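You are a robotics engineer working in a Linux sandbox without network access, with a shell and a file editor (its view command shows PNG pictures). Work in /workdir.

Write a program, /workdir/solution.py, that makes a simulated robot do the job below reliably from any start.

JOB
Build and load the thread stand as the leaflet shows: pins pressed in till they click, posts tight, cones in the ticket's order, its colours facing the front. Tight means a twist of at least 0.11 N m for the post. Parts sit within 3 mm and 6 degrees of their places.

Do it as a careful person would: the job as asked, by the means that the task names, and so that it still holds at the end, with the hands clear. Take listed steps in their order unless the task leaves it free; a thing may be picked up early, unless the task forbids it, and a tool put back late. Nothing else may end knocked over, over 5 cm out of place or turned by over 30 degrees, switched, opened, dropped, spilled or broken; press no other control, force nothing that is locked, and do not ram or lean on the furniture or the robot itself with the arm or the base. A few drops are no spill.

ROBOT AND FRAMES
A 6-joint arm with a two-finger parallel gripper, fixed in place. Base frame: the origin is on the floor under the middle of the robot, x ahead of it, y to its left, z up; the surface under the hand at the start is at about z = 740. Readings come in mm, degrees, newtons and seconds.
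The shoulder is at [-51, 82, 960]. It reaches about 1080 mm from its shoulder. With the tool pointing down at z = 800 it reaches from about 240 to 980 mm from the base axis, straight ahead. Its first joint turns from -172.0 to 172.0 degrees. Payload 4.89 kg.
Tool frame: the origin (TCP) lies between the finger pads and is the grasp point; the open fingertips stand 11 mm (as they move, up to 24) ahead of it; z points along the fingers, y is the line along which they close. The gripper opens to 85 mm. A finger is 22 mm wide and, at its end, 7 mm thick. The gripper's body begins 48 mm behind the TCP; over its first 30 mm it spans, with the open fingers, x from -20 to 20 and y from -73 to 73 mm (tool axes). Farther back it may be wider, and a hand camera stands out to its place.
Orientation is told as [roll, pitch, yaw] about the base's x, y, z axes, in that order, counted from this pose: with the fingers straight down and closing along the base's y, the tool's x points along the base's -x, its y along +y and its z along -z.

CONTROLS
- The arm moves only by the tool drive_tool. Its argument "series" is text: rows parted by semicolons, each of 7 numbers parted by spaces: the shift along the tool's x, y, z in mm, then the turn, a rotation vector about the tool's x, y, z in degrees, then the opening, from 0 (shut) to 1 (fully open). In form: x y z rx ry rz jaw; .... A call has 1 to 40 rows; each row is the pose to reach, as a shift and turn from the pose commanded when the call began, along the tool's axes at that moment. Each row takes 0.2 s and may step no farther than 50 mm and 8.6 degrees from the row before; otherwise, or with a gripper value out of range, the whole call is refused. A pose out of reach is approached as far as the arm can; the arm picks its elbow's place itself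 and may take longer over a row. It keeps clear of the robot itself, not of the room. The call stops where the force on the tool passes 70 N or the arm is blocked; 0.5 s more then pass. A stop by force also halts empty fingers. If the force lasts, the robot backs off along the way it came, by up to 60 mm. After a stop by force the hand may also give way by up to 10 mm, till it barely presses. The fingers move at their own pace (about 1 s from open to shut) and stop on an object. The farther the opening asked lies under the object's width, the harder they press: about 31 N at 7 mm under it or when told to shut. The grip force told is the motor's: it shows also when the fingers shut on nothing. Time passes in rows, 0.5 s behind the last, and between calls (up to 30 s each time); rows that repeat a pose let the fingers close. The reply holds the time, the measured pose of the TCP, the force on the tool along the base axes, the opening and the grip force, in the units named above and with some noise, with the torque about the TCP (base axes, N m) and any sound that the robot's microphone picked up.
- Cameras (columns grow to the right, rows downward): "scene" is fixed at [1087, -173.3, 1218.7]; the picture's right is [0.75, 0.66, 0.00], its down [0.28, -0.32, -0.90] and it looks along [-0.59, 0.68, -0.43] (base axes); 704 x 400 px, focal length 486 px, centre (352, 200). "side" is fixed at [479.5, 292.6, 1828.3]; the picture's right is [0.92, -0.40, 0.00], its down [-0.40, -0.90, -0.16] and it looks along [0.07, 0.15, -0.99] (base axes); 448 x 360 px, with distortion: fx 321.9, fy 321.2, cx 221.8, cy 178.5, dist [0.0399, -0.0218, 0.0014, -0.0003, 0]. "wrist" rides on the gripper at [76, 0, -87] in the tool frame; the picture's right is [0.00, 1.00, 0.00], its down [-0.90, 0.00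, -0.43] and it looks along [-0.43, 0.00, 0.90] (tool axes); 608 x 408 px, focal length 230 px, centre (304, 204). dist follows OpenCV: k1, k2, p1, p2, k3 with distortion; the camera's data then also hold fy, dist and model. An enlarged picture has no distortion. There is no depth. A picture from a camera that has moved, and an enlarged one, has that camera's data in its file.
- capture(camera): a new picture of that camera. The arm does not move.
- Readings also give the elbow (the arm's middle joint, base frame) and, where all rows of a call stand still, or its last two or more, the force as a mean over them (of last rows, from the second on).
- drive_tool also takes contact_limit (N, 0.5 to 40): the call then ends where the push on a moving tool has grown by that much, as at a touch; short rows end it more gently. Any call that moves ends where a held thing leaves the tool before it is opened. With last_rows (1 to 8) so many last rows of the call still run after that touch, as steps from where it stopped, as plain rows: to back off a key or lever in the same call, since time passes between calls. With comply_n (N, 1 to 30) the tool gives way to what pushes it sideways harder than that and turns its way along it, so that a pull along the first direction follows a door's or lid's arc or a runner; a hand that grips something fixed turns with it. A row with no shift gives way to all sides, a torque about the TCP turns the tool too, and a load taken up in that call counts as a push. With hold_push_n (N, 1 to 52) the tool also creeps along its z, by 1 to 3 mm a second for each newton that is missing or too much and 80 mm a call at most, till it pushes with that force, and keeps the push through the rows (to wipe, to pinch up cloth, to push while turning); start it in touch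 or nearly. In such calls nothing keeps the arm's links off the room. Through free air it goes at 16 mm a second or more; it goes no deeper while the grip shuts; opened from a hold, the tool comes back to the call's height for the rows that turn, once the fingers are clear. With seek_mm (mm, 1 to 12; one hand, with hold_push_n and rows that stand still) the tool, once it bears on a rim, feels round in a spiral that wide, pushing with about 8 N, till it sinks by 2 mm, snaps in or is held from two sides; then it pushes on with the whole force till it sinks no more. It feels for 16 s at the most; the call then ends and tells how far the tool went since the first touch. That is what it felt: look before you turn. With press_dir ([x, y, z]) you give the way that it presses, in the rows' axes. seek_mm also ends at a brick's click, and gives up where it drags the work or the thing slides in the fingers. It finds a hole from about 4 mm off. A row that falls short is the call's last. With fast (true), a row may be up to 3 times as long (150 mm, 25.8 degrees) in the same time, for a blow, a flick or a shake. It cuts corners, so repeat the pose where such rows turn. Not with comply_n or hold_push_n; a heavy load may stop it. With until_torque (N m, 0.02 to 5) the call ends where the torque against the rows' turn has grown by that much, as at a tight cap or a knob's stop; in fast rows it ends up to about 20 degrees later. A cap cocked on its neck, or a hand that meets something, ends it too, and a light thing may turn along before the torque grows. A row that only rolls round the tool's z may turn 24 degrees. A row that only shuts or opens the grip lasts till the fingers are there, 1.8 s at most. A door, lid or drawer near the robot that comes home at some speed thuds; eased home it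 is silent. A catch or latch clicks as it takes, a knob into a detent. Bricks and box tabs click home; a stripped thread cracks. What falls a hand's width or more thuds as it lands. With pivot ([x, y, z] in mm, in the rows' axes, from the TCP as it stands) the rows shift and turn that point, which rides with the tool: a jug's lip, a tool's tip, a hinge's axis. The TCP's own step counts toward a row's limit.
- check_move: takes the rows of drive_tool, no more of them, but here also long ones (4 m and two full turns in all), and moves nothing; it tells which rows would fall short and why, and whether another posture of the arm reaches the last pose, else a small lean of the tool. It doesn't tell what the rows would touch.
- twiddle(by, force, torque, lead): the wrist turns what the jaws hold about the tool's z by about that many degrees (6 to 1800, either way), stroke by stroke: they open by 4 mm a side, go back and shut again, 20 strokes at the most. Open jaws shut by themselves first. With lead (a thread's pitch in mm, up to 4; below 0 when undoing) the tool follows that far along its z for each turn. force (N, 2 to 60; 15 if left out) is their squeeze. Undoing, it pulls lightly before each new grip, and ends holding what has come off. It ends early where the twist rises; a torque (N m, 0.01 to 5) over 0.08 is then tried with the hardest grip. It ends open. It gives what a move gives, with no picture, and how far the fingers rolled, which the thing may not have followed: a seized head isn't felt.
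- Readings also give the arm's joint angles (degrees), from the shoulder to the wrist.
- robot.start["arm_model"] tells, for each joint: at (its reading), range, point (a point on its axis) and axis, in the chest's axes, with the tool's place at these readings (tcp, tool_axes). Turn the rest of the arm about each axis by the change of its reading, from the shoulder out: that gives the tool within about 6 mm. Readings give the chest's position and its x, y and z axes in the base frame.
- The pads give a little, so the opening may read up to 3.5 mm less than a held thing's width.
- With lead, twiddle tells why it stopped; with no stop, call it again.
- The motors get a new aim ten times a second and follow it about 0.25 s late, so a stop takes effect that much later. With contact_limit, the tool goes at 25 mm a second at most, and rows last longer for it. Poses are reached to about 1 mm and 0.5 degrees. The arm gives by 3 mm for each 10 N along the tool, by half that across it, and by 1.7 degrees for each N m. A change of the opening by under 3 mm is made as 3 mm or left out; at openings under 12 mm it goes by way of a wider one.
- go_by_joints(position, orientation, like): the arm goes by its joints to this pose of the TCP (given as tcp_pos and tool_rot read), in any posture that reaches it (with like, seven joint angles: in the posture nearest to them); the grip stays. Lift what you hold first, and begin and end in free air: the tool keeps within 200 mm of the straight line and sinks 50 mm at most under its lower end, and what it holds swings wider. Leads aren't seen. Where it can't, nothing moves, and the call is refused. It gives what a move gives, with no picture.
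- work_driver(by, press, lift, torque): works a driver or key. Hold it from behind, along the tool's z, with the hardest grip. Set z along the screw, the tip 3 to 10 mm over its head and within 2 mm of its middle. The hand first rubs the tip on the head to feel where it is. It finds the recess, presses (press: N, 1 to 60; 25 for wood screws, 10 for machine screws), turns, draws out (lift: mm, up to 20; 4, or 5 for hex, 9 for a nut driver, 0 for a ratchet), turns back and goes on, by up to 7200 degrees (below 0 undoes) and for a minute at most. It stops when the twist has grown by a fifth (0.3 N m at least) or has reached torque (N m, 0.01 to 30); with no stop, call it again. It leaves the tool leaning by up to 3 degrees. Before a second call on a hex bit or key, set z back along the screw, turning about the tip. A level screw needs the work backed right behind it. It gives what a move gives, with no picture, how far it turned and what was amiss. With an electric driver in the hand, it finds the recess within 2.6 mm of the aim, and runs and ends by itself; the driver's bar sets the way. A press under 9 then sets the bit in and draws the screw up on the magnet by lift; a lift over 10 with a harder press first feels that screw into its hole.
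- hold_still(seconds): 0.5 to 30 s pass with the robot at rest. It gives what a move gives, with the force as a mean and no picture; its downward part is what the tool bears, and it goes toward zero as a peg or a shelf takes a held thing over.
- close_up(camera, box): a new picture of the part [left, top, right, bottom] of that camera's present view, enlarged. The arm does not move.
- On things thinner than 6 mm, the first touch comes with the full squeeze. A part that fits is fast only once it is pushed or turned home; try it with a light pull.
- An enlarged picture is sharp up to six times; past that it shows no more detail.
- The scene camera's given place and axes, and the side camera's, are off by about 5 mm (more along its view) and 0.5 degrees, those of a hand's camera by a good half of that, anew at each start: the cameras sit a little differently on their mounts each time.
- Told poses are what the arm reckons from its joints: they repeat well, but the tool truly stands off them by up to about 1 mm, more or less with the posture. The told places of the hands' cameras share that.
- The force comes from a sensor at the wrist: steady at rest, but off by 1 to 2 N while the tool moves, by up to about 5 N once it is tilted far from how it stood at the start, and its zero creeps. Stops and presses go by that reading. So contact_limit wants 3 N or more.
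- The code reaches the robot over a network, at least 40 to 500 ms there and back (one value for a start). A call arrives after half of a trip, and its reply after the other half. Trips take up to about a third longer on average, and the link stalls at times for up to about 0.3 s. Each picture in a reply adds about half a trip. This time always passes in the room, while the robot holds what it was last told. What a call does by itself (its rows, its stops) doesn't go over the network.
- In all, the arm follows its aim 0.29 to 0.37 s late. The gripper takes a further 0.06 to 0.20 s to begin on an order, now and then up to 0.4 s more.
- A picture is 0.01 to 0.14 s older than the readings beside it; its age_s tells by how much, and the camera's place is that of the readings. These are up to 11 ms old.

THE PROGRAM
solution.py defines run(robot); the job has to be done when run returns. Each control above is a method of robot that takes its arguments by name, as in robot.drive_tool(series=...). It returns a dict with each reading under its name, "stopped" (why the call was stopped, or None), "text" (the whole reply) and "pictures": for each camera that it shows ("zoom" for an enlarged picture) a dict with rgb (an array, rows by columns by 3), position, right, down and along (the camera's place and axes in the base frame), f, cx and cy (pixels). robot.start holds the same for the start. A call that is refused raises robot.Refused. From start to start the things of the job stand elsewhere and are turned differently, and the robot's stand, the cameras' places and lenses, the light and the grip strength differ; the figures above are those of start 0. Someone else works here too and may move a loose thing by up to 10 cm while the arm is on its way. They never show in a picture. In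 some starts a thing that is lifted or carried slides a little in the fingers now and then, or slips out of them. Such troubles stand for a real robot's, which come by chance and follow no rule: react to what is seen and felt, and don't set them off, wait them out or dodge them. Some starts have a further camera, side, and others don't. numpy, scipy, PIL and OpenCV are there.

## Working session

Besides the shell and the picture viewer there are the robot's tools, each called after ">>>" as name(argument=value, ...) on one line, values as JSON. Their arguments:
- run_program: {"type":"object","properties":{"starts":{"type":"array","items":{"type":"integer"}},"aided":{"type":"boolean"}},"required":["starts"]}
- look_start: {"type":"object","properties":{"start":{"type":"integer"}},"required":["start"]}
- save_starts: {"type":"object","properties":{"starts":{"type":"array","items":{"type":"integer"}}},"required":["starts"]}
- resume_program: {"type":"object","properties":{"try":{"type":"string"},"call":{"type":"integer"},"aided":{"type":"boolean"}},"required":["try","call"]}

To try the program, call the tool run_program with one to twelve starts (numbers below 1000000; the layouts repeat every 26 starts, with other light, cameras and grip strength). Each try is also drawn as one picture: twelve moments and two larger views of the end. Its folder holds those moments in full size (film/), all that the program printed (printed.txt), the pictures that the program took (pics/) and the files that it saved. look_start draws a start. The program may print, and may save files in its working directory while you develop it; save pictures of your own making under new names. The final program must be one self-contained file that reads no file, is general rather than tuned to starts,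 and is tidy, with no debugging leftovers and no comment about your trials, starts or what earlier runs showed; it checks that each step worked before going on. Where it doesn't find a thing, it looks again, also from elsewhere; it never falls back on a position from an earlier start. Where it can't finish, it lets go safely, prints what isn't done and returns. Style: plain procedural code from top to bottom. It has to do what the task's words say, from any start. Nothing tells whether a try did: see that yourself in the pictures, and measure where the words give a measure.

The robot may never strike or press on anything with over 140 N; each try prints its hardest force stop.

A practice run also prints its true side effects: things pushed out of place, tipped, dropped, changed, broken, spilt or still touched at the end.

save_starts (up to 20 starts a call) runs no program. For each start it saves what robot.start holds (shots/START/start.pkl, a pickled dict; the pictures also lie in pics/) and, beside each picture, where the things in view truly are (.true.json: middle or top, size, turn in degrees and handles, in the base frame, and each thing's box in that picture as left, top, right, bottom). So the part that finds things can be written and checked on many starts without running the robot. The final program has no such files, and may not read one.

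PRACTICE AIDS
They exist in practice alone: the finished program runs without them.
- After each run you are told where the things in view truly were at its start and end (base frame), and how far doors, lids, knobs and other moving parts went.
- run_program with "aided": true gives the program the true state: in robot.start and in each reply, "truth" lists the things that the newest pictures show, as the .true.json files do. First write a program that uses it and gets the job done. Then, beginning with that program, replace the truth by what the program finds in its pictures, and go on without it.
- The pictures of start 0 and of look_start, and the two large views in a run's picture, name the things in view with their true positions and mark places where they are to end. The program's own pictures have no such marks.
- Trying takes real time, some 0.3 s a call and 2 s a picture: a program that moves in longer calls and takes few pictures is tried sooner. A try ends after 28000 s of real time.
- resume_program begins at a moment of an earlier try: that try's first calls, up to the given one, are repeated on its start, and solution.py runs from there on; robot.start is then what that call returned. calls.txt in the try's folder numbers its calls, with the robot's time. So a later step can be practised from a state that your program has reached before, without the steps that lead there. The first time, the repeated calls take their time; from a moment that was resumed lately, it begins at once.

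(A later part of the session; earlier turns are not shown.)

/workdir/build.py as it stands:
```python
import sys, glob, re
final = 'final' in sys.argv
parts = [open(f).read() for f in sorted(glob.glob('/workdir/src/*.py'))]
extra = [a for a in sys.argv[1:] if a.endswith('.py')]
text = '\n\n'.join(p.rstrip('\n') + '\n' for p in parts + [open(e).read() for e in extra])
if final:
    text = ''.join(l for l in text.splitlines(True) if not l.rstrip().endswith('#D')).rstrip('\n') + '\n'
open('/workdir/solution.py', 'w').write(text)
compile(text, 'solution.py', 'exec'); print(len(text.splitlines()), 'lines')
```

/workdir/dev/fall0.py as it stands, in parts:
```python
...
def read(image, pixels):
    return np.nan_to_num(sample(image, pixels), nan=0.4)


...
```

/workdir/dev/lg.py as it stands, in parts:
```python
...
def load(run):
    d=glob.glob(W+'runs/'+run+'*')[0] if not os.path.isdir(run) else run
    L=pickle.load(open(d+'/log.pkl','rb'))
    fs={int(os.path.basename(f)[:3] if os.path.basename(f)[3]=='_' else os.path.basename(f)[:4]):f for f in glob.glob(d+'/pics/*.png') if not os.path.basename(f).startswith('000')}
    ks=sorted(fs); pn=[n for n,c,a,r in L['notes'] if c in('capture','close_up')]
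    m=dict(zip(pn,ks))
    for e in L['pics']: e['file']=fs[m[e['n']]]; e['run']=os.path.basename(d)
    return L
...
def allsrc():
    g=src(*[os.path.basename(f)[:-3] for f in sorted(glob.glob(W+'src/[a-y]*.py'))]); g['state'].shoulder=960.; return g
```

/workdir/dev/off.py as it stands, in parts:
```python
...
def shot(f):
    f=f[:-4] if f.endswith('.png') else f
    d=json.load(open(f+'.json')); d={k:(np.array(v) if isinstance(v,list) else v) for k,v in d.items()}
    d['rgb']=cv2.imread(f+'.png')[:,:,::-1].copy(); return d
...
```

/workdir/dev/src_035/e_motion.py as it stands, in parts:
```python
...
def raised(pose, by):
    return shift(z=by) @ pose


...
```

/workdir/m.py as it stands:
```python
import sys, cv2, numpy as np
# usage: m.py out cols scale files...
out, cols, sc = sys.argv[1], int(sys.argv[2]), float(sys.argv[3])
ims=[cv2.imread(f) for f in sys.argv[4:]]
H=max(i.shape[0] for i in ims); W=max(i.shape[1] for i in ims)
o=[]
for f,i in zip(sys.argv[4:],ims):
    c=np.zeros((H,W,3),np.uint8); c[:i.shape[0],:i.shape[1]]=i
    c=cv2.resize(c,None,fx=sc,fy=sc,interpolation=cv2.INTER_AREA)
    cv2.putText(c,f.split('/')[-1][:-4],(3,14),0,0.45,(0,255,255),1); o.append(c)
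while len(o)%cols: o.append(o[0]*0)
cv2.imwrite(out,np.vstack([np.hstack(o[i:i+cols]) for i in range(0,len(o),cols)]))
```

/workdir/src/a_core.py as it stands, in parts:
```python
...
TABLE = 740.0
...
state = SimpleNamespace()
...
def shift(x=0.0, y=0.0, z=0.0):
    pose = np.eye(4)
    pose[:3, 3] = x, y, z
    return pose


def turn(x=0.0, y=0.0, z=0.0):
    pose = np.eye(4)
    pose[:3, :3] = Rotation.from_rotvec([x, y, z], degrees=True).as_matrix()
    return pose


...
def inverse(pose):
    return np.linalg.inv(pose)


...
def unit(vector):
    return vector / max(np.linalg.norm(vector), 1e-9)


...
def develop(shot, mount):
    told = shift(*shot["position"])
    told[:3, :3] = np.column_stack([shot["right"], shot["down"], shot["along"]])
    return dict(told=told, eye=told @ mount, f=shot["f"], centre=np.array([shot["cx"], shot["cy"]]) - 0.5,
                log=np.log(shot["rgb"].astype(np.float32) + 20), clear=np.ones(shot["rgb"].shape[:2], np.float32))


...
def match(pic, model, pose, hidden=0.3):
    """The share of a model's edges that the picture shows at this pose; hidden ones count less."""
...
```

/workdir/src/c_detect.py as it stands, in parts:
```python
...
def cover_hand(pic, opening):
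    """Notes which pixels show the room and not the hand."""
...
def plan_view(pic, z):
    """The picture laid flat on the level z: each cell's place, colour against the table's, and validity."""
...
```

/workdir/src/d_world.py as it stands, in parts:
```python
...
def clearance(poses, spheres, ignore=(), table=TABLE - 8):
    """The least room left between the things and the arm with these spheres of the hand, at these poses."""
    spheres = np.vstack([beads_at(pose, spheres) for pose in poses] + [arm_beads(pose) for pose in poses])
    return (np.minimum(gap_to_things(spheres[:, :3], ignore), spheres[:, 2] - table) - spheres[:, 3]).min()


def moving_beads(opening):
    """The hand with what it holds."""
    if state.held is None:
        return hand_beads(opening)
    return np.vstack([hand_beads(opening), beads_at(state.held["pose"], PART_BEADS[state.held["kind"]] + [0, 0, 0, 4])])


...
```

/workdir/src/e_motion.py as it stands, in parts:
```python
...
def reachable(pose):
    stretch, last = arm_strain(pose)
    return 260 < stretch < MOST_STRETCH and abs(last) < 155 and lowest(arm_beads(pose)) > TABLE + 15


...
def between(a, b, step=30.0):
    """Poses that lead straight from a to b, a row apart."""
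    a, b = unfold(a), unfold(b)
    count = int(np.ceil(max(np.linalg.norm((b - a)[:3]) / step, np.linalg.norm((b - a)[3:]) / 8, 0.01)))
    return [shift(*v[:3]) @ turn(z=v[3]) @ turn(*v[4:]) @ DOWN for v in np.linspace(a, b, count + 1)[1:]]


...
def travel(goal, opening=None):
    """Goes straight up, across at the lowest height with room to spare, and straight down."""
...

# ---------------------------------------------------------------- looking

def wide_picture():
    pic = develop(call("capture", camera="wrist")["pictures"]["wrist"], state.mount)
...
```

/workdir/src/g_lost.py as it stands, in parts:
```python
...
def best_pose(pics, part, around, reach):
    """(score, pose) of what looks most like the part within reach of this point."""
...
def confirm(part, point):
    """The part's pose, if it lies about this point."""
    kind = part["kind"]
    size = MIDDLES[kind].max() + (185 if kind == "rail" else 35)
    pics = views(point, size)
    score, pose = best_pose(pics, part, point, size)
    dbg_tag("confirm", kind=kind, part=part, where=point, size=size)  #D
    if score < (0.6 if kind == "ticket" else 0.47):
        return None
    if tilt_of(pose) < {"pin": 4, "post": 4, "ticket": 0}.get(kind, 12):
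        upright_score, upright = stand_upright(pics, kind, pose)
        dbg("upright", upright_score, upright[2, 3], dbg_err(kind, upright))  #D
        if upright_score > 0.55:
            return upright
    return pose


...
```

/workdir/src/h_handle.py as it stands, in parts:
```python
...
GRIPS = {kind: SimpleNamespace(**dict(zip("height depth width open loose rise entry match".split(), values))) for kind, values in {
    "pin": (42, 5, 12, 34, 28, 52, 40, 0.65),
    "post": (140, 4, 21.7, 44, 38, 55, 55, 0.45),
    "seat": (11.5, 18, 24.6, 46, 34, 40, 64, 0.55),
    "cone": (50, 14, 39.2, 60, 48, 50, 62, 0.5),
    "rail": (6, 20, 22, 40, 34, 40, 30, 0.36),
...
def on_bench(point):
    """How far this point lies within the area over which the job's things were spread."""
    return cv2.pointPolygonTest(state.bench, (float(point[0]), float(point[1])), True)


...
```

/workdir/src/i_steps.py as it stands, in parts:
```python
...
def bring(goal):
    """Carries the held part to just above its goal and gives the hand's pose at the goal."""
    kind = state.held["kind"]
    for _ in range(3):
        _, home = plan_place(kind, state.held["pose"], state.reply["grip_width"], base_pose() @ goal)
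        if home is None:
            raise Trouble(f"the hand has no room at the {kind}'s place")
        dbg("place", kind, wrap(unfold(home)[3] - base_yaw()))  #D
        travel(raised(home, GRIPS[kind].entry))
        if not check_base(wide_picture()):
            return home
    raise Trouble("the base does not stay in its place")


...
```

View /tmp/m.png

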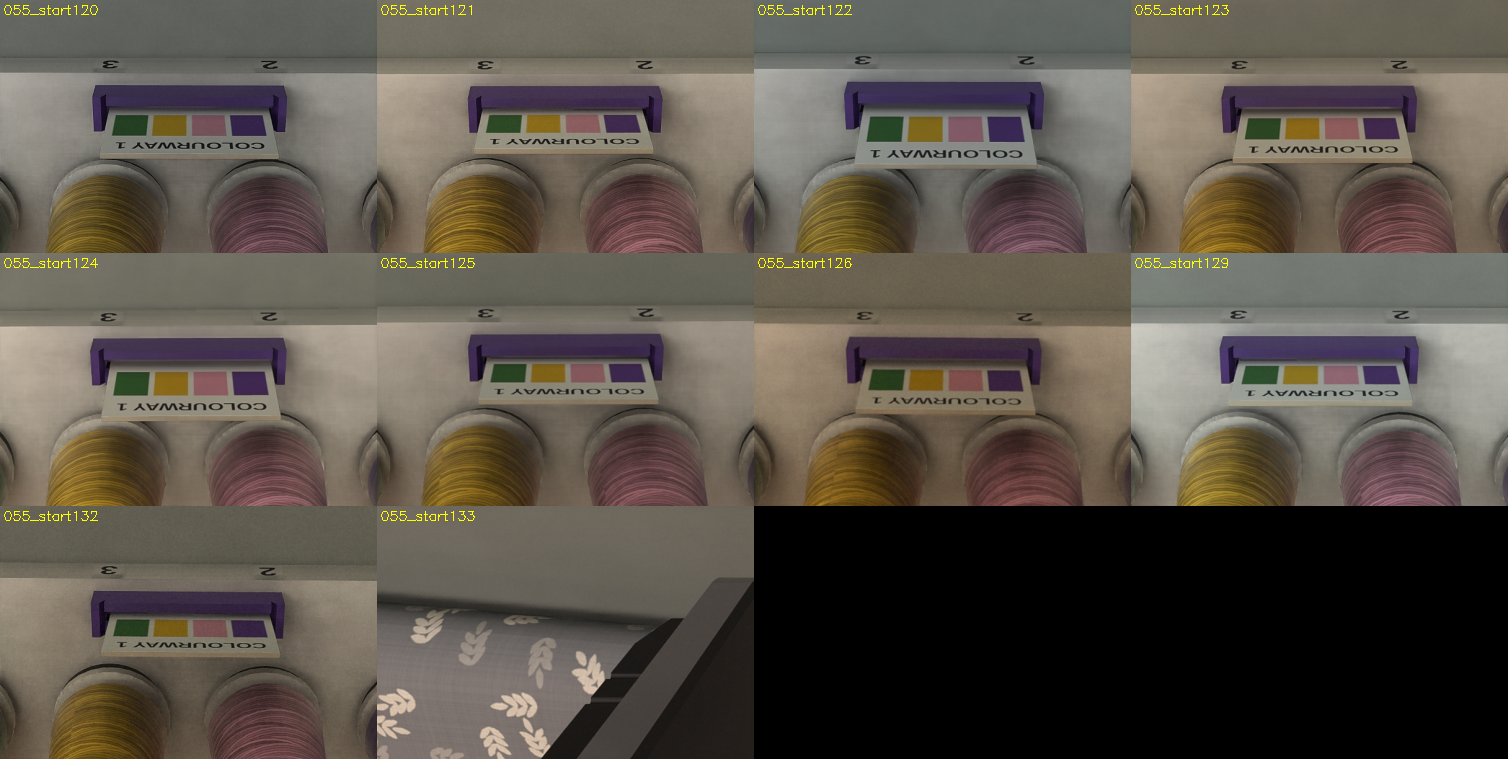

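```bash
cd /workdir && cat dev/lg.py | head -40; grep -n "dbg" src/g_lost.py; ls runs/*/log.pkl | wc -l; f=$(grep -l "seat slipped" runs/*/dbg.txt | tail -1); grep -A8 -B2 "seat slipped" $f | cut -c1-220 | head -30
```

```text
import sys; sys.path.insert(0,'/workdir/dev')
from off import *
def load(run):
    d=glob.glob(W+'runs/'+run+'*')[0] if not os.path.isdir(run) else run
    L=pickle.load(open(d+'/log.pkl','rb'))
    fs={int(os.path.basename(f)[:3] if os.path.basename(f)[3]=='_' else os.path.basename(f)[:4]):f for f in glob.glob(d+'/pics/*.png') if not os.path.basename(f).startswith('000')}
    ks=sorted(fs); pn=[n for n,c,a,r in L['notes'] if c in('capture','close_up')]
    m=dict(zip(pn,ks))
    for e in L['pics']: e['file']=fs[m[e['n']]]; e['run']=os.path.basename(d)
    return L
def picof(g,e):
    p=g['develop'](shot(e['file']),e['mount']); g['cover_hand'](p,e['width']); return p
def allsrc():
    g=src(*[os.path.basename(f)[:-3] for f in sorted(glob.glob(W+'src/[a-y]*.py'))]); g['state'].shoulder=960.; return g
276:    dbg("found", kind, *[f"{s:.2f}{dbg_err(kind, p)}" for s, p in sorted(found, key=lambda f: -f[0])[:3]])  #D
299:    dbg_tag("confirm", kind=kind, part=part, where=point, size=size)  #D
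304:        dbg("upright", upright_score, upright[2, 3], dbg_err(kind, upright))  #D
320:        dbg_tag("search", kind=kind, part=part, where=point, size=170)  #D
94
[264] place seat -30.2
[265]     drive_tool stopped in row 6:..pose is now the measured one ['heard: thud'] [519.0, 198.5, 910.1] [-0.2, -0.4, -0.9] 0.0
[265] TROUBLE the seat slipped out of the fingers
[270] base 0.85 0.84 [-0.42, 0.19, -0.18]
[279] found seat 1.20e[0.3, -0.2, -0.3]t2/0 1.20e[0.4, -0.2, -0.4]t2/0 1.04e[-0.1, -0.0, -17.9]t178/0
[287] found seat 1.22e[0.1, 0.5, 0.7]t2/0 1.22e[0.1, 0.5, 0.8]t1/0 1.22e[0.2, 0.4, 0.8]t1/0
[287] upright 0.97 740.91 e[0.1, -0.1, 0.9]t0/0
[287] grasp seat 15.0 (np.float64(89.93924732753264), 0, 0)
[290] locate seat 0.83 [0.4, -0.09] e[0.5, -0.2, 0.9]t0/0
[293] width 24.8 36.3 [-0.4, -0.1, 0.2]
[294] place seat 39.09
```

```bash
cd /workdir && cat > dev/fall.py <<'E'
"fall height against distance travelled, from the debug logs"
import glob,pickle,numpy as np,re,os,sys
sys.path.insert(0,'/workdir/dev')
from lg import *
g=allsrc()
out={}
for f in sorted(glob.glob('/workdir/runs/*/log.pkl')):
    d=os.path.dirname(f)
    if not os.path.exists(d+'/dbg.txt'): continue
    t=open(d+'/dbg.txt').read()
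    ev=[(int(n),k) for n,k in re.findall(r'\[(\d+)\] TROUBLE the (\w+) slipped',t)]
    if not ev: continue
    L=pickle.load(open(f,'rb'))
    for n,k in ev:
        c=[e for e in L['pics'] if e['n']>n and e.get('tag')=='confirm' and e.get('kind')==k]
        if not c: continue
        e=c[0]; p=e['part']['pose']; mid=g['apply'](p,g['MIDDLES'][k])
        forced=f'[{n}] FORCED' in t
        out.setdefault(k,[]).append((p[2,3]-740,np.hypot(*(np.array(e['where'][:2])-mid[:2])),forced))
for k,v in out.items():
    print(k,' '.join(f"{h:.0f}:{d:.0f}{'f'*f}" for h,d,f in sorted(v)))
E
python3 dev/fall.py; grep -h "found seat" runs/0[2-5]*/dbg.txt | awk '{print substr($4,1,4)}' | sort -n | tr '\n' ' '
```

```text
pin 44:0f 44:96f 48:102f 48:1f 48:1f 48:1f 48:33f 48:1f 52:4 59:0 64:1f 79:31f 80:37 81:5f 81:141f 91:1 94:11f 95:16f 95:71f 96:33f 96:7f 96:30 96:146f 97:68f 110:33 111:17f 111:121f 111:204f 111:0f 111:1f 112:1f 156:63f 157:36f 171:3f 171:18f 186:3f 187:2f 187:33f
post 55:3 56:0 79:2f 80:2f 80:3f 80:0f 80:13f 80:0f 80:2f 80:0f 80:111f 80:70f 81:28f 81:95f 109:83f 109:73f 110:0f 110:1f 110:2f 110:1f 110:88f 111:65f 111:100f
seat 84:1f 84:0f 114:23f 122:1f 129:58f 129:62f 136:2 140:1 190:134f 219:12f
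cone 50:0 50:0 50:2 50:9 117:117f 117:125f 122:14 126:1f 130:10 138:3 145:29 164:2f 165:13f 191:59 192:27f 192:59f 192:1 200:16 222:72f 222:13 222:16 222:48f
rail 40:4 42:1f 137:2f 156:2f 168:48 175:5f 195:2f 214:16f 214:68f 214:13f
ticket 39:8 47:448 48:13 48:1 60:82f 62:2 63:59 64:73f 64:179f 64:303 64:13 64:22 64:44 64:15 64:315 64:18 64:6f 65:16f 65:11 65:20 65:108 81:20
0.68 0.70 0.77 0.89 0.98 0.98 1.05 1.08 1.12 1.12 1.17 1.18 1.20 1.20 1.21 1.21 1.21 1.21 1.22 1.23 1.23 1.23 
```

```bash
cd /workdir && cat > /tmp/fp.py <<'E'
import sys; sys.path.insert(0,'/workdir/dev')
from lg import *
g=allsrc(); st=g['state']; globals().update({k:v for k,v in g.items() if not k.startswith('__')})
st.dice=np.random.default_rng(0); st.things=[]; st.setbacks=0
P=W+'runs/055_start133/pics/'
w=develop(shot(P+'260_wrist.png'),np.eye(4)); cover_hand(w,85); plan_view(w,TABLE); st.table=w['table']
st.things=[dict(kind='base',on=None,pose=shift(594,452,760)@turn(z=-45))]
fs=sorted(glob.glob(P+'*_zoom.png'),key=lambda f:int(os.path.basename(f).split('_')[0]))
fs=[f for f in fs if int(os.path.basename(f).split('_')[0])>262]
for i in range(0,len(fs),4):
    pics=[develop(shot(f),np.eye(4)) for f in fs[i:i+4]]
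    for p in pics: cover_hand(p,85)
    A=sum(np.eye(3)-np.outer(p['eye'][:3,2],p['eye'][:3,2]) for p in pics)
    pt=np.r_[(pics[1]['eye'][:2,3]+pics[3]['eye'][:2,3])/2+21,765]
    s,pose=best_pose(pics,dict(kind='seat'),pt,170)
    print(os.path.basename(fs[i]),round(pics[0]['f']),pt.round(),round(s,2),pose[:3,3].round() if pose is not None else None, (inverse(st.things[0]['pose'])@pose)[:3,3].round() if pose is not None else None)
E
python3 /tmp/fp.py; grep -h "found" runs/0[2-5]*/dbg.txt | awk '$2=="found"{k=$3; s=substr($4,1,4); e=$4; print k,s,e}' | python3 -c "
import sys,re,collections
d=collections.defaultdict(list)
for l in sys.stdin:
    p=l.split()
    try: d[p[0]].append(float(p[1]))
    except: pass
for k,v in d.items(): print(k,len(v),sorted(v)[:14])"
```

```text
pin 59 [0.0, 0.19, 0.31, 0.65, 0.68, 0.69, 0.71, 0.71, 0.71, 0.73, 0.79, 0.81, 0.81, 0.81]
post 54 [0.56, 0.56, 0.56, 0.57, 0.57, 0.57, 0.57, 0.58, 0.58, 0.58, 0.59, 0.59, 0.59, 0.59]
rail 36 [0.74, 0.75, 0.77, 0.8, 0.81, 0.86, 0.86, 0.9, 0.9, 0.94, 0.99, 0.99, 1.0, 1.0]
ticket 266 [-0.0, -0.0, -0.0, -0.0, -0.0, -0.0, -0.0, 0.01, 0.03, 0.03, 0.04, 0.09, 0.1, 0.1]
cone 46 [0.72, 0.74, 0.75, 0.75, 0.76, 0.77, 0.79, 0.79, 0.8, 0.83, 0.85, 0.85, 0.85, 0.86]
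seat 22 [0.68, 0.7, 0.77, 0.89, 0.98, 0.98, 1.05, 1.08, 1.12, 1.12, 1.17, 1.18, 1.2, 1.2]Traceback (most recent call last):
  File "/tmp/fp.py", line 15, in <module>
    s,pose=best_pose(pics,dict(kind='seat'),pt,170)
           ~~~~~~~~~^^^^^^^^^^^^^^^^^^^^^^^^^^^^^^^
  File "g_lost", line 276, in best_pose
NameError: name 'dbg' is not defined
```

```bash
cd /workdir && sed -i "s/^st.dice=/g['dbg']=lambda *a:0; g['dbg_err']=lambda *a:''\nst.dice=/" /tmp/fp.py && python3 /tmp/fp.py
```

```text
265_zoom.png 438 [370. 454. 765.] 1.18 [354. 549. 745.] [-238. -101.  -15.]
273_zoom.png 444 [341. 509. 765.] 1.18 [354. 549. 745.] [-238. -101.  -15.]
282_zoom.png 445 [496. 353. 765.] 1.18 [484. 373. 745.] [ -22. -133.  -15.]
290_zoom.png 445 [498. 657. 765.] 0.13 [686. 786. 760.] [-171.  301.    0.]
298_zoom.png 445 [186. 665. 765.] 1.08 [353. 549. 745.] [-239. -102.  -15.]
307_zoom.png 445 [659. 515. 765.] 0.15 [813. 692. 761.] [-15. 325.   1.]
315_zoom.png 1380 [712. 409. 765.] 0.08 [645. 456. 774.] [33. 39. 14.]
324_zoom.png 445 [638. 212. 765.] 1.07 [485. 373. 745.] [ -22. -133.  -15.]
332_zoom.png 445 [335. 759. 765.] 0.03 [525. 592. 770.] [-148.   50.   10.]
341_zoom.png 443 [766. 364. 765.] 0.43 [838. 254. 762.] [312.  32.   2.]
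349_zoom.png 1380 [720. 398. 765.] 0.1 [683. 448. 770.] [66. 60. 10.]
357_zoom.png 445 [773.  70. 765.] 0.13 [747. -80. 761.] [ 484. -268.    1.]
366_zoom.png 444 [851. 221. 765.] 0.21 [722. 379. 761.] [142.  39.   1.]
374_zoom.png 1371 [839. 266. 765.] 0.01 [1040.  414.  785.] [342. 289.  25.]
```

```bash
cd /workdir && python3 - <<'E'
s=open('/tmp/fp.py').read()
s=s.replace("for i in range(0,len(fs),4):","for i in (24,40,48,52):")
s=s.replace("    s,pose=best_pose(pics,dict(kind='seat'),pt,170)","""    rs=[unit(p['eye'][:3,:3]@np.r_[(np.array([304,204])-p['centre'])/p['f'],1]) for p in pics]
    M=[np.eye(3)-np.outer(r,r) for r in rs]; pt=np.linalg.solve(sum(M),sum(m@p['eye'][:3,3] for m,p in zip(M,pics)))
    s,pose=best_pose(pics,dict(kind='seat'),pt,170 if pics[0]['f']<600 else 46)""")
open('/tmp/fp.py','w').write(s)
E
python3 /tmp/fp.py; P=runs/055_start133/pics; python3 m.py /tmp/m.png 4 0.55 $(ls $P/*_zoom.png | sort -V | tail -8)
```

```text
315_zoom.png 1380 [711. 406. 767.] -0.03 [722. 445. 833.] [95. 86. 73.]
349_zoom.png 1380 [722. 396. 768.] -0.03 [732. 434. 822.] [111.  85.  62.]
366_zoom.png 444 [950. 246. 724.] 0.47 [1128.  355.  755.] [446. 309.  -5.]
374_zoom.png 1371 [1128.  357.  770.] 0.49 [1113.  373.  757.] [423. 311.  -3.]
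```

View /tmp/m.png

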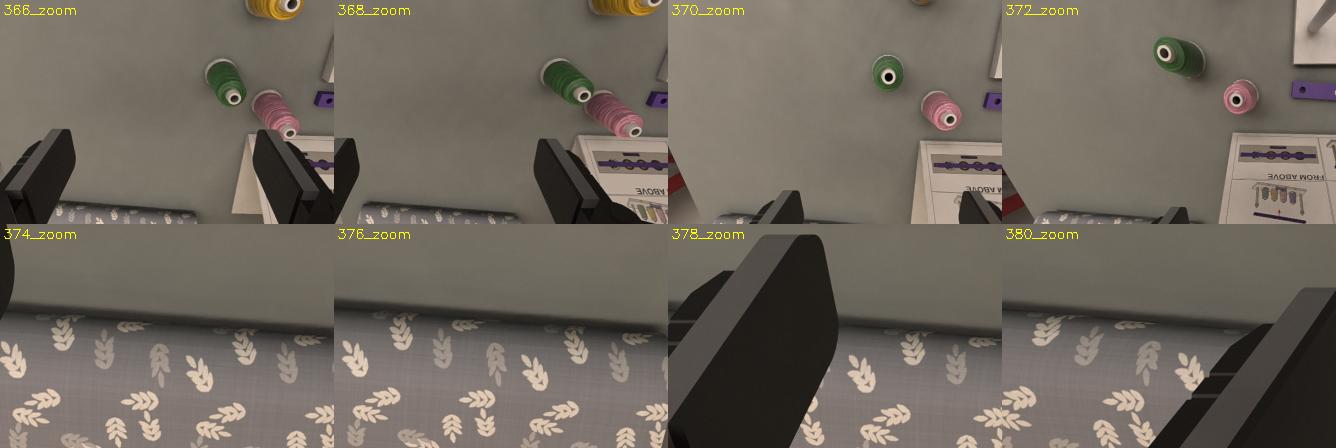

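```bash
cd /workdir && cat dev/fin.py | head -30; for k in seat cone; do (timeout 500 python3 dev/fin.py $k > /tmp/fin_$k.txt 2>&1 &) ; done; sleep 240; tail -c 1800 /tmp/fin_seat.txt; echo; tail -c 1800 /tmp/fin_cone.txt
```

```text
"finder test: python3 dev/fin.py KIND [run-glob] [n]"
import sys,time; sys.path.insert(0,'/workdir/dev')
from lg import *
g=allsrc(); st=g['state']; st.dice=np.random.default_rng(int(os.environ.get('SEED',0)))
g['dbg']=lambda *a:0; g['dbg_err']=lambda *a:''
N={'seat': 'cone seat', 'cone': 'embroidery cone', 'rail': 'guide rail', 'ticket': 'colour ticket', 'pin': 'spool pin', 'post': 'post'}
H=dict(seat=22, cone=85, rail=12, ticket=48, pin=69, post=165)
ORDER=[g['chroma'](np.log(np.array(c)+20.)-np.log(235)) for c in ((105,65,160),(220,155,185),(220,185,65),(70,125,70))]
def cases(kind,pat='*'):
    for d in sorted(glob.glob(W+'runs/'+pat)):
        if not os.path.exists(d+'/log.pkl') or int(os.path.basename(d)[:3])<16: continue
        try: L=load(d)
        except Exception: continue
        P=L['pics']; old='016_' in d
        idx=[i for i,e in enumerate(P) if e.get('tag') in (('zoom',) if old else ('search','confirm')) and e['kind']==kind]
        if old: idx=idx[2::3]
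        if not idx: continue
        p0=picof(g,P[2]); g['plan_view'](p0,740)
        for i in idx:
            e=P[i]; es=P[i-(2 if old else 3):i+1]
            part=e.get('part') or dict(kind=kind)
            if kind=='cone' and old:
                prev=[x for x in P if x['n']<e['n'] and x.get('tag')=='locate'][-1]; pp=picof(g,prev); pp['table']=p0['table']
                part['colour']=g['thread_colour'](pp,prev['est'])
            tr=[t for x in P[max(0,i-(2 if old else 3)):i+1][::-1] for t in (x['truth'] or []) if t['name']==N[kind]]
            known=[g['apply'](Q,(0,0,H[kind]/2)) for k,Q,o in e['things'] if k==kind]
            tr=[t for t in tr if all(np.linalg.norm(k-t['centre'])>12 for k in known)]
            yield dict(name=f"{e['run'][1:3]}.{e['run'][9:]}:{e['n']}",es=es,table=p0['table'],part=part,where=e['where'],size=e.get('size',170),truth=min(tr,key=lambda t:np.linalg.norm(t['centre']-e['where'])) if tr else None,truths=tr,things=e['things'],tag=e['tag'],mount=e['mount'])
def setup(c):
    st.table=c['table']; st.things=[dict(kind=k,on=None,pose=P) for k,P,o in c['things']]
16.27:199 zoom 2.4s there -- 1.08 [3, 7, -16] t155/22
30.66:265 confirm 3.7s there -- 0.51 [-3, 5, -18] t145/0
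true 45 [0.69, 0.7, 0.76, 0.8, 0.83, 0.9, 0.93, 0.94] false 2 [1.08, 0.51]

16.29:265 zoom 2.5s there -- 0.81 [-4, 4, -8] t7/0
16.29:289 zoom 2.6s there -- 0.62 [6, 4, 2] t88/95
16.32:273 zoom 2.4s there -- 0.73 [-5, -3, 0] t95/95
true 72 [0.65, 0.7, 0.71, 0.74, 0.74, 0.75, 0.76, 0.76] false 3 [0.81, 0.73, 0.62]
```

```bash
cd /workdir && cat dev/ed.py && python3 - <<'E'
import sys; sys.path.insert(0,'dev')
def sub(f,a,b):
    s=open('src/'+f).read(); assert s.count(a)==1,(f,a,s.count(a)); open('src/'+f,'w').write(s.replace(a,b))
sub('g_lost.py','''    """The part's pose, if it lies about this point."""''','''    """The part's pose, if it lies about this point. Far from the job's things it takes a better match."""''')
sub('g_lost.py','''(0.6 if kind == "ticket" else 0.47)''','''(0.6 if kind == "ticket" or on_bench(point) < -80 else 0.47)''')
sub('i_steps.py','''        travel(raised(home, GRIPS[kind].entry))''','''        carry(raised(home, GRIPS[kind].entry))''')
sub('e_motion.py','''

# ---------------------------------------------------------------- looking''','''

def carry(goal):
    """Takes the held part to this pose. It is lifted over what is in the way only when it gets there, well inside the table's edge."""
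    level = [raised(pose, max(state.aim[2, 3], goal[2, 3]) - pose[2, 3]) for pose in (state.aim, goal)]
    path, spheres = level[:1] + between(*level), moving_beads(state.reply["grip_width"])
    free = list(itertools.takewhile(lambda pose: reachable(pose) and clearance([pose], spheres) > 25, path))
    dbg("carry", len(free), len(path))  #D
    if 1 < len(free) < len(path):
        travel(free[-1])
    travel(goal)


# ---------------------------------------------------------------- looking''')
E
python3 build.py
```

```text
def sub(f,a,b):
    f='/workdir/src/'+f; s=open(f).read(); assert s.count(a)==1,(f,s.count(a),a); open(f,'w').write(s.replace(a,b))
def span(f,a,b,new):
    f='/workdir/src/'+f; s=open(f).read(); i=s.index(a); j=s.index(b,i) if b else len(s); open(f,'w').write(s[:i]+new+s[j:])
2066 lines
```

>>> run_program(starts=[133,23], aided=true)

```text
start 133: the program ran to its end; ended at 1126 s after 414 calls; force stops 0; side effects: none; picture: runs/056_start133/film.png
truly, at the start (base frame, mm): cone seat middle [355.0, 552.0, 751.0], turned 26.0 degrees; embroidery cone middle [765.0, 105.0, 783.0], turned -65.0 degrees; cone seat middle [251.0, 551.0, 751.0], turned 164.0 degrees; embroidery cone middle [826.0, 338.0, 783.0], turned -24.0 degrees; cone seat middle [485.0, 377.0, 751.0], turned 148.0 degrees; embroidery cone middle [739.0, 207.0, 783.0], turned -32.0 degrees; cone seat middle [369.0, 454.0, 751.0], turned 155.0 degrees; embroidery cone middle [845.0, 250.0, 783.0], turned -30.0 degrees; guide rail middle [658.0, 507.0, 746.0], turned -49.0 degrees; colour ticket middle [564.0, 259.0, 772.0], turned -83.0 degrees; spool pin middle [288.0, 725.0, 788.0], turned -37.0 degrees; spool pin middle [328.0, 695.0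, 788.0], turned -37.0 degrees; spool pin middle [367.0, 665.0, 788.0], turned -37.0 degrees; spool pin middle [407.0, 634.0, 788.0], turned -37.0 degrees; post middle [336.0, 764.0, 826.0], turned -37.0 degrees; post middle [432.0, 691.0, 826.0], turned -37.0 degrees
truly, at the end (base frame, mm): cone seat middle [660.0, 386.0, 771.0], turned -4.0 degrees; embroidery cone middle [529.0, 519.0, 808.0], turned -125.0 degrees; cone seat middle [616.0, 430.0, 771.0], turned 164.0 degrees; embroidery cone middle [572.0, 474.0, 808.0], turned -69.0 degrees; cone seat middle [573.0, 474.0, 771.0], turned 147.0 degrees; embroidery cone middle [617.0, 429.0, 808.0], turned 13.0 degrees; cone seat middle [528.0, 518.0, 771.0], turned 123.0 degrees; embroidery cone middle [661.0, 386.0, 808.0], turned 15.0 degrees; guide rail middle [594.0, 452.0, 916.0], turned 135.0 degrees; colour ticket middle [561.0, 420.0, 784.0], turned -45.0 degrees; spool pin middle [528.0, 518.0, 783.0], turned -102.0 degrees; spool pin middle [572.0, 474.0, 783.0], turned -106.0 degrees; spool pin middle [616.0, 430.0, 783.0], turned 16.0 degrees; spool pin middle [660.0, 386.0, 783.0], turned -14.0 degrees; post middle [489.0, 557.0, 843.0], turned -43.0 degrees; post middle [699.0, 348.0, 843.0], turned -26.0 degrees
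Done.

start 23: the program ran to its end; ended at 1285 s after 519 calls; force stops 0; side effects: none; picture: runs/056_start23/film.png
truly, at the start (base frame, mm): cone seat middle [428.0, 411.0, 751.0], turned 124.0 degrees; embroidery cone middle [864.0, 142.0, 783.0], turned -57.0 degrees; cone seat middle [281.0, 777.0, 751.0], turned 152.0 degrees; embroidery cone middle [990.0, 443.0, 783.0], turned -32.0 degrees; cone seat middle [506.0, 605.0, 751.0], turned 15.0 degrees; embroidery cone middle [648.0, 257.0, 783.0], turned -45.0 degrees; cone seat middle [615.0, 370.0, 751.0], turned 65.0 degrees; embroidery cone middle [948.0, 269.0, 783.0], turned -7.0 degrees; guide rail middle [784.0, 564.0, 746.0], turned -49.0 degrees; colour ticket middle [750.0, 282.0, 772.0], turned -47.0 degrees; spool pin middle [453.0, 813.0, 788.0], turned -59.0 degrees; spool pin middle [479.0, 770.0, 788.0], turned -59.0 degrees; spool pin middle [505.0, 728.0, 788.0], turned -59.0 degrees; spool pin middle [531.0, 685.0, 788.0], turned -59.0 degrees; post middle [513.0, 831.0, 826.0], turned -59.0 degrees; post middle [574.0, 728.0, 826.0], turned -59.0 degrees
truly, at the end (base frame, mm): cone seat middle [634.0, 553.0, 771.0], turned 154.0 degrees; embroidery cone middle [635.0, 553.0, 808.0], turned -133.0 degrees; cone seat middle [765.0, 422.0, 771.0], turned -179.0 degrees; embroidery cone middle [678.0, 509.0, 808.0], turned 13.0 degrees; cone seat middle [722.0, 466.0, 771.0], turned 16.0 degrees; embroidery cone middle [722.0, 466.0, 808.0], turned 0.0 degrees; cone seat middle [678.0, 509.0, 771.0], turned 65.0 degrees; embroidery cone middle [766.0, 423.0, 808.0], turned 16.0 degrees; guide rail middle [700.0, 487.0, 916.0], turned -45.0 degrees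; colour ticket middle [667.0, 456.0, 784.0], turned -45.0 degrees; spool pin middle [634.0, 553.0, 783.0], turned 15.0 degrees; spool pin middle [678.0, 509.0, 783.0], turned -120.0 degrees; spool pin middle [722.0, 466.0, 783.0], turned 30.0 degrees; spool pin middle [765.0, 422.0, 783.0], turned -28.0 degrees; post middle [595.0, 592.0, 843.0], turned -56.0 degrees; post middle [804.0, 383.0, 843.0], turned -57.0 degrees
Trying again: the pin slipped out of the fingers
Trying again: the cone slipped out of the fingers
Trying again: the cone slipped out of the fingers
Done.
```

```bash
cd /workdir && for s in 133 23; do grep -h "carry" runs/056_start$s/dbg.txt | awk '{printf "%s/%s ",$3,$4}'; echo; done; python3 - <<'E'
import pickle,numpy as np,re
d='runs/056_start133/'
L=pickle.load(open(d+'log.pkl','rb')); N={n:(c,r) for n,c,a,r in L['notes']}
B=np.array([594,452]); 
for n,k in re.findall(r'\[(\d+)\] place (seat|cone)',open(d+'dbg.txt').read()):
    n=int(n); s=''
    for i in range(n,n+8):
        c,r=N[i]
        if c=='capture': break
        p=np.array(r['tcp_pos']); q=p[:2]-B; s+=f"({(q[0]-q[1])*.707:.0f},{(q[0]+q[1])*.707:.0f},{p[2]-740:.0f}) "
    print(k,s)
E
```

```text
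0/13 1/13 1/13 0/12 6/16 10/10 4/7 3/6 7/14 3/13 2/17 4/11 4/10 4/9 3/24 
0/13 12/19 1/13 1/12 0/12 8/15 10/10 7/10 4/7 1/10 10/22 10/17 4/12 0/12 6/9 4/9 1/6 0/5 
seat (-160,-157,69) (-160,-157,113) (-126,-77,113) (-126,-78,233) (-92,1,234) (-92,2,114) 
seat (-23,-129,69) (-23,-129,113) (-25,-77,113) (-25,-76,143) (-30,1,143) (-30,1,113) 
seat (-312,-172,70) (-312,-171,114) (-153,-91,113) (-153,-91,144) (32,2,143) (31,2,114) 
seat (-239,-97,69) (-239,-97,114) (-184,-80,113) (-184,-80,219) (94,0,219) (94,1,114) 
cone (368,-123,114) (368,-123,151) (339,-115,151) (338,-115,256) (-92,1,256) (-92,2,151) 
cone (245,84,113) (246,84,151) (163,59,151) (163,59,257) (-30,2,256) (-30,2,151) 
cone (277,-69,114) (277,-69,151) (195,-46,151) (195,-46,286) (32,1,286) (32,1,151) 
cone (322,36,114) (322,36,151) (235,23,150) (235,23,286) (93,2,285) (94,2,150) 
```

```bash
cd /workdir && python3 build.py final && python3 dev/lint.py | tail -4; cp solution.py dev/final_5.py
```

```text
1992 lines
drive unused  undefined {'options'} shadows 
put_ticket unused  undefined {'SLOT_DEPTH'} shadows 
long []
[]
```

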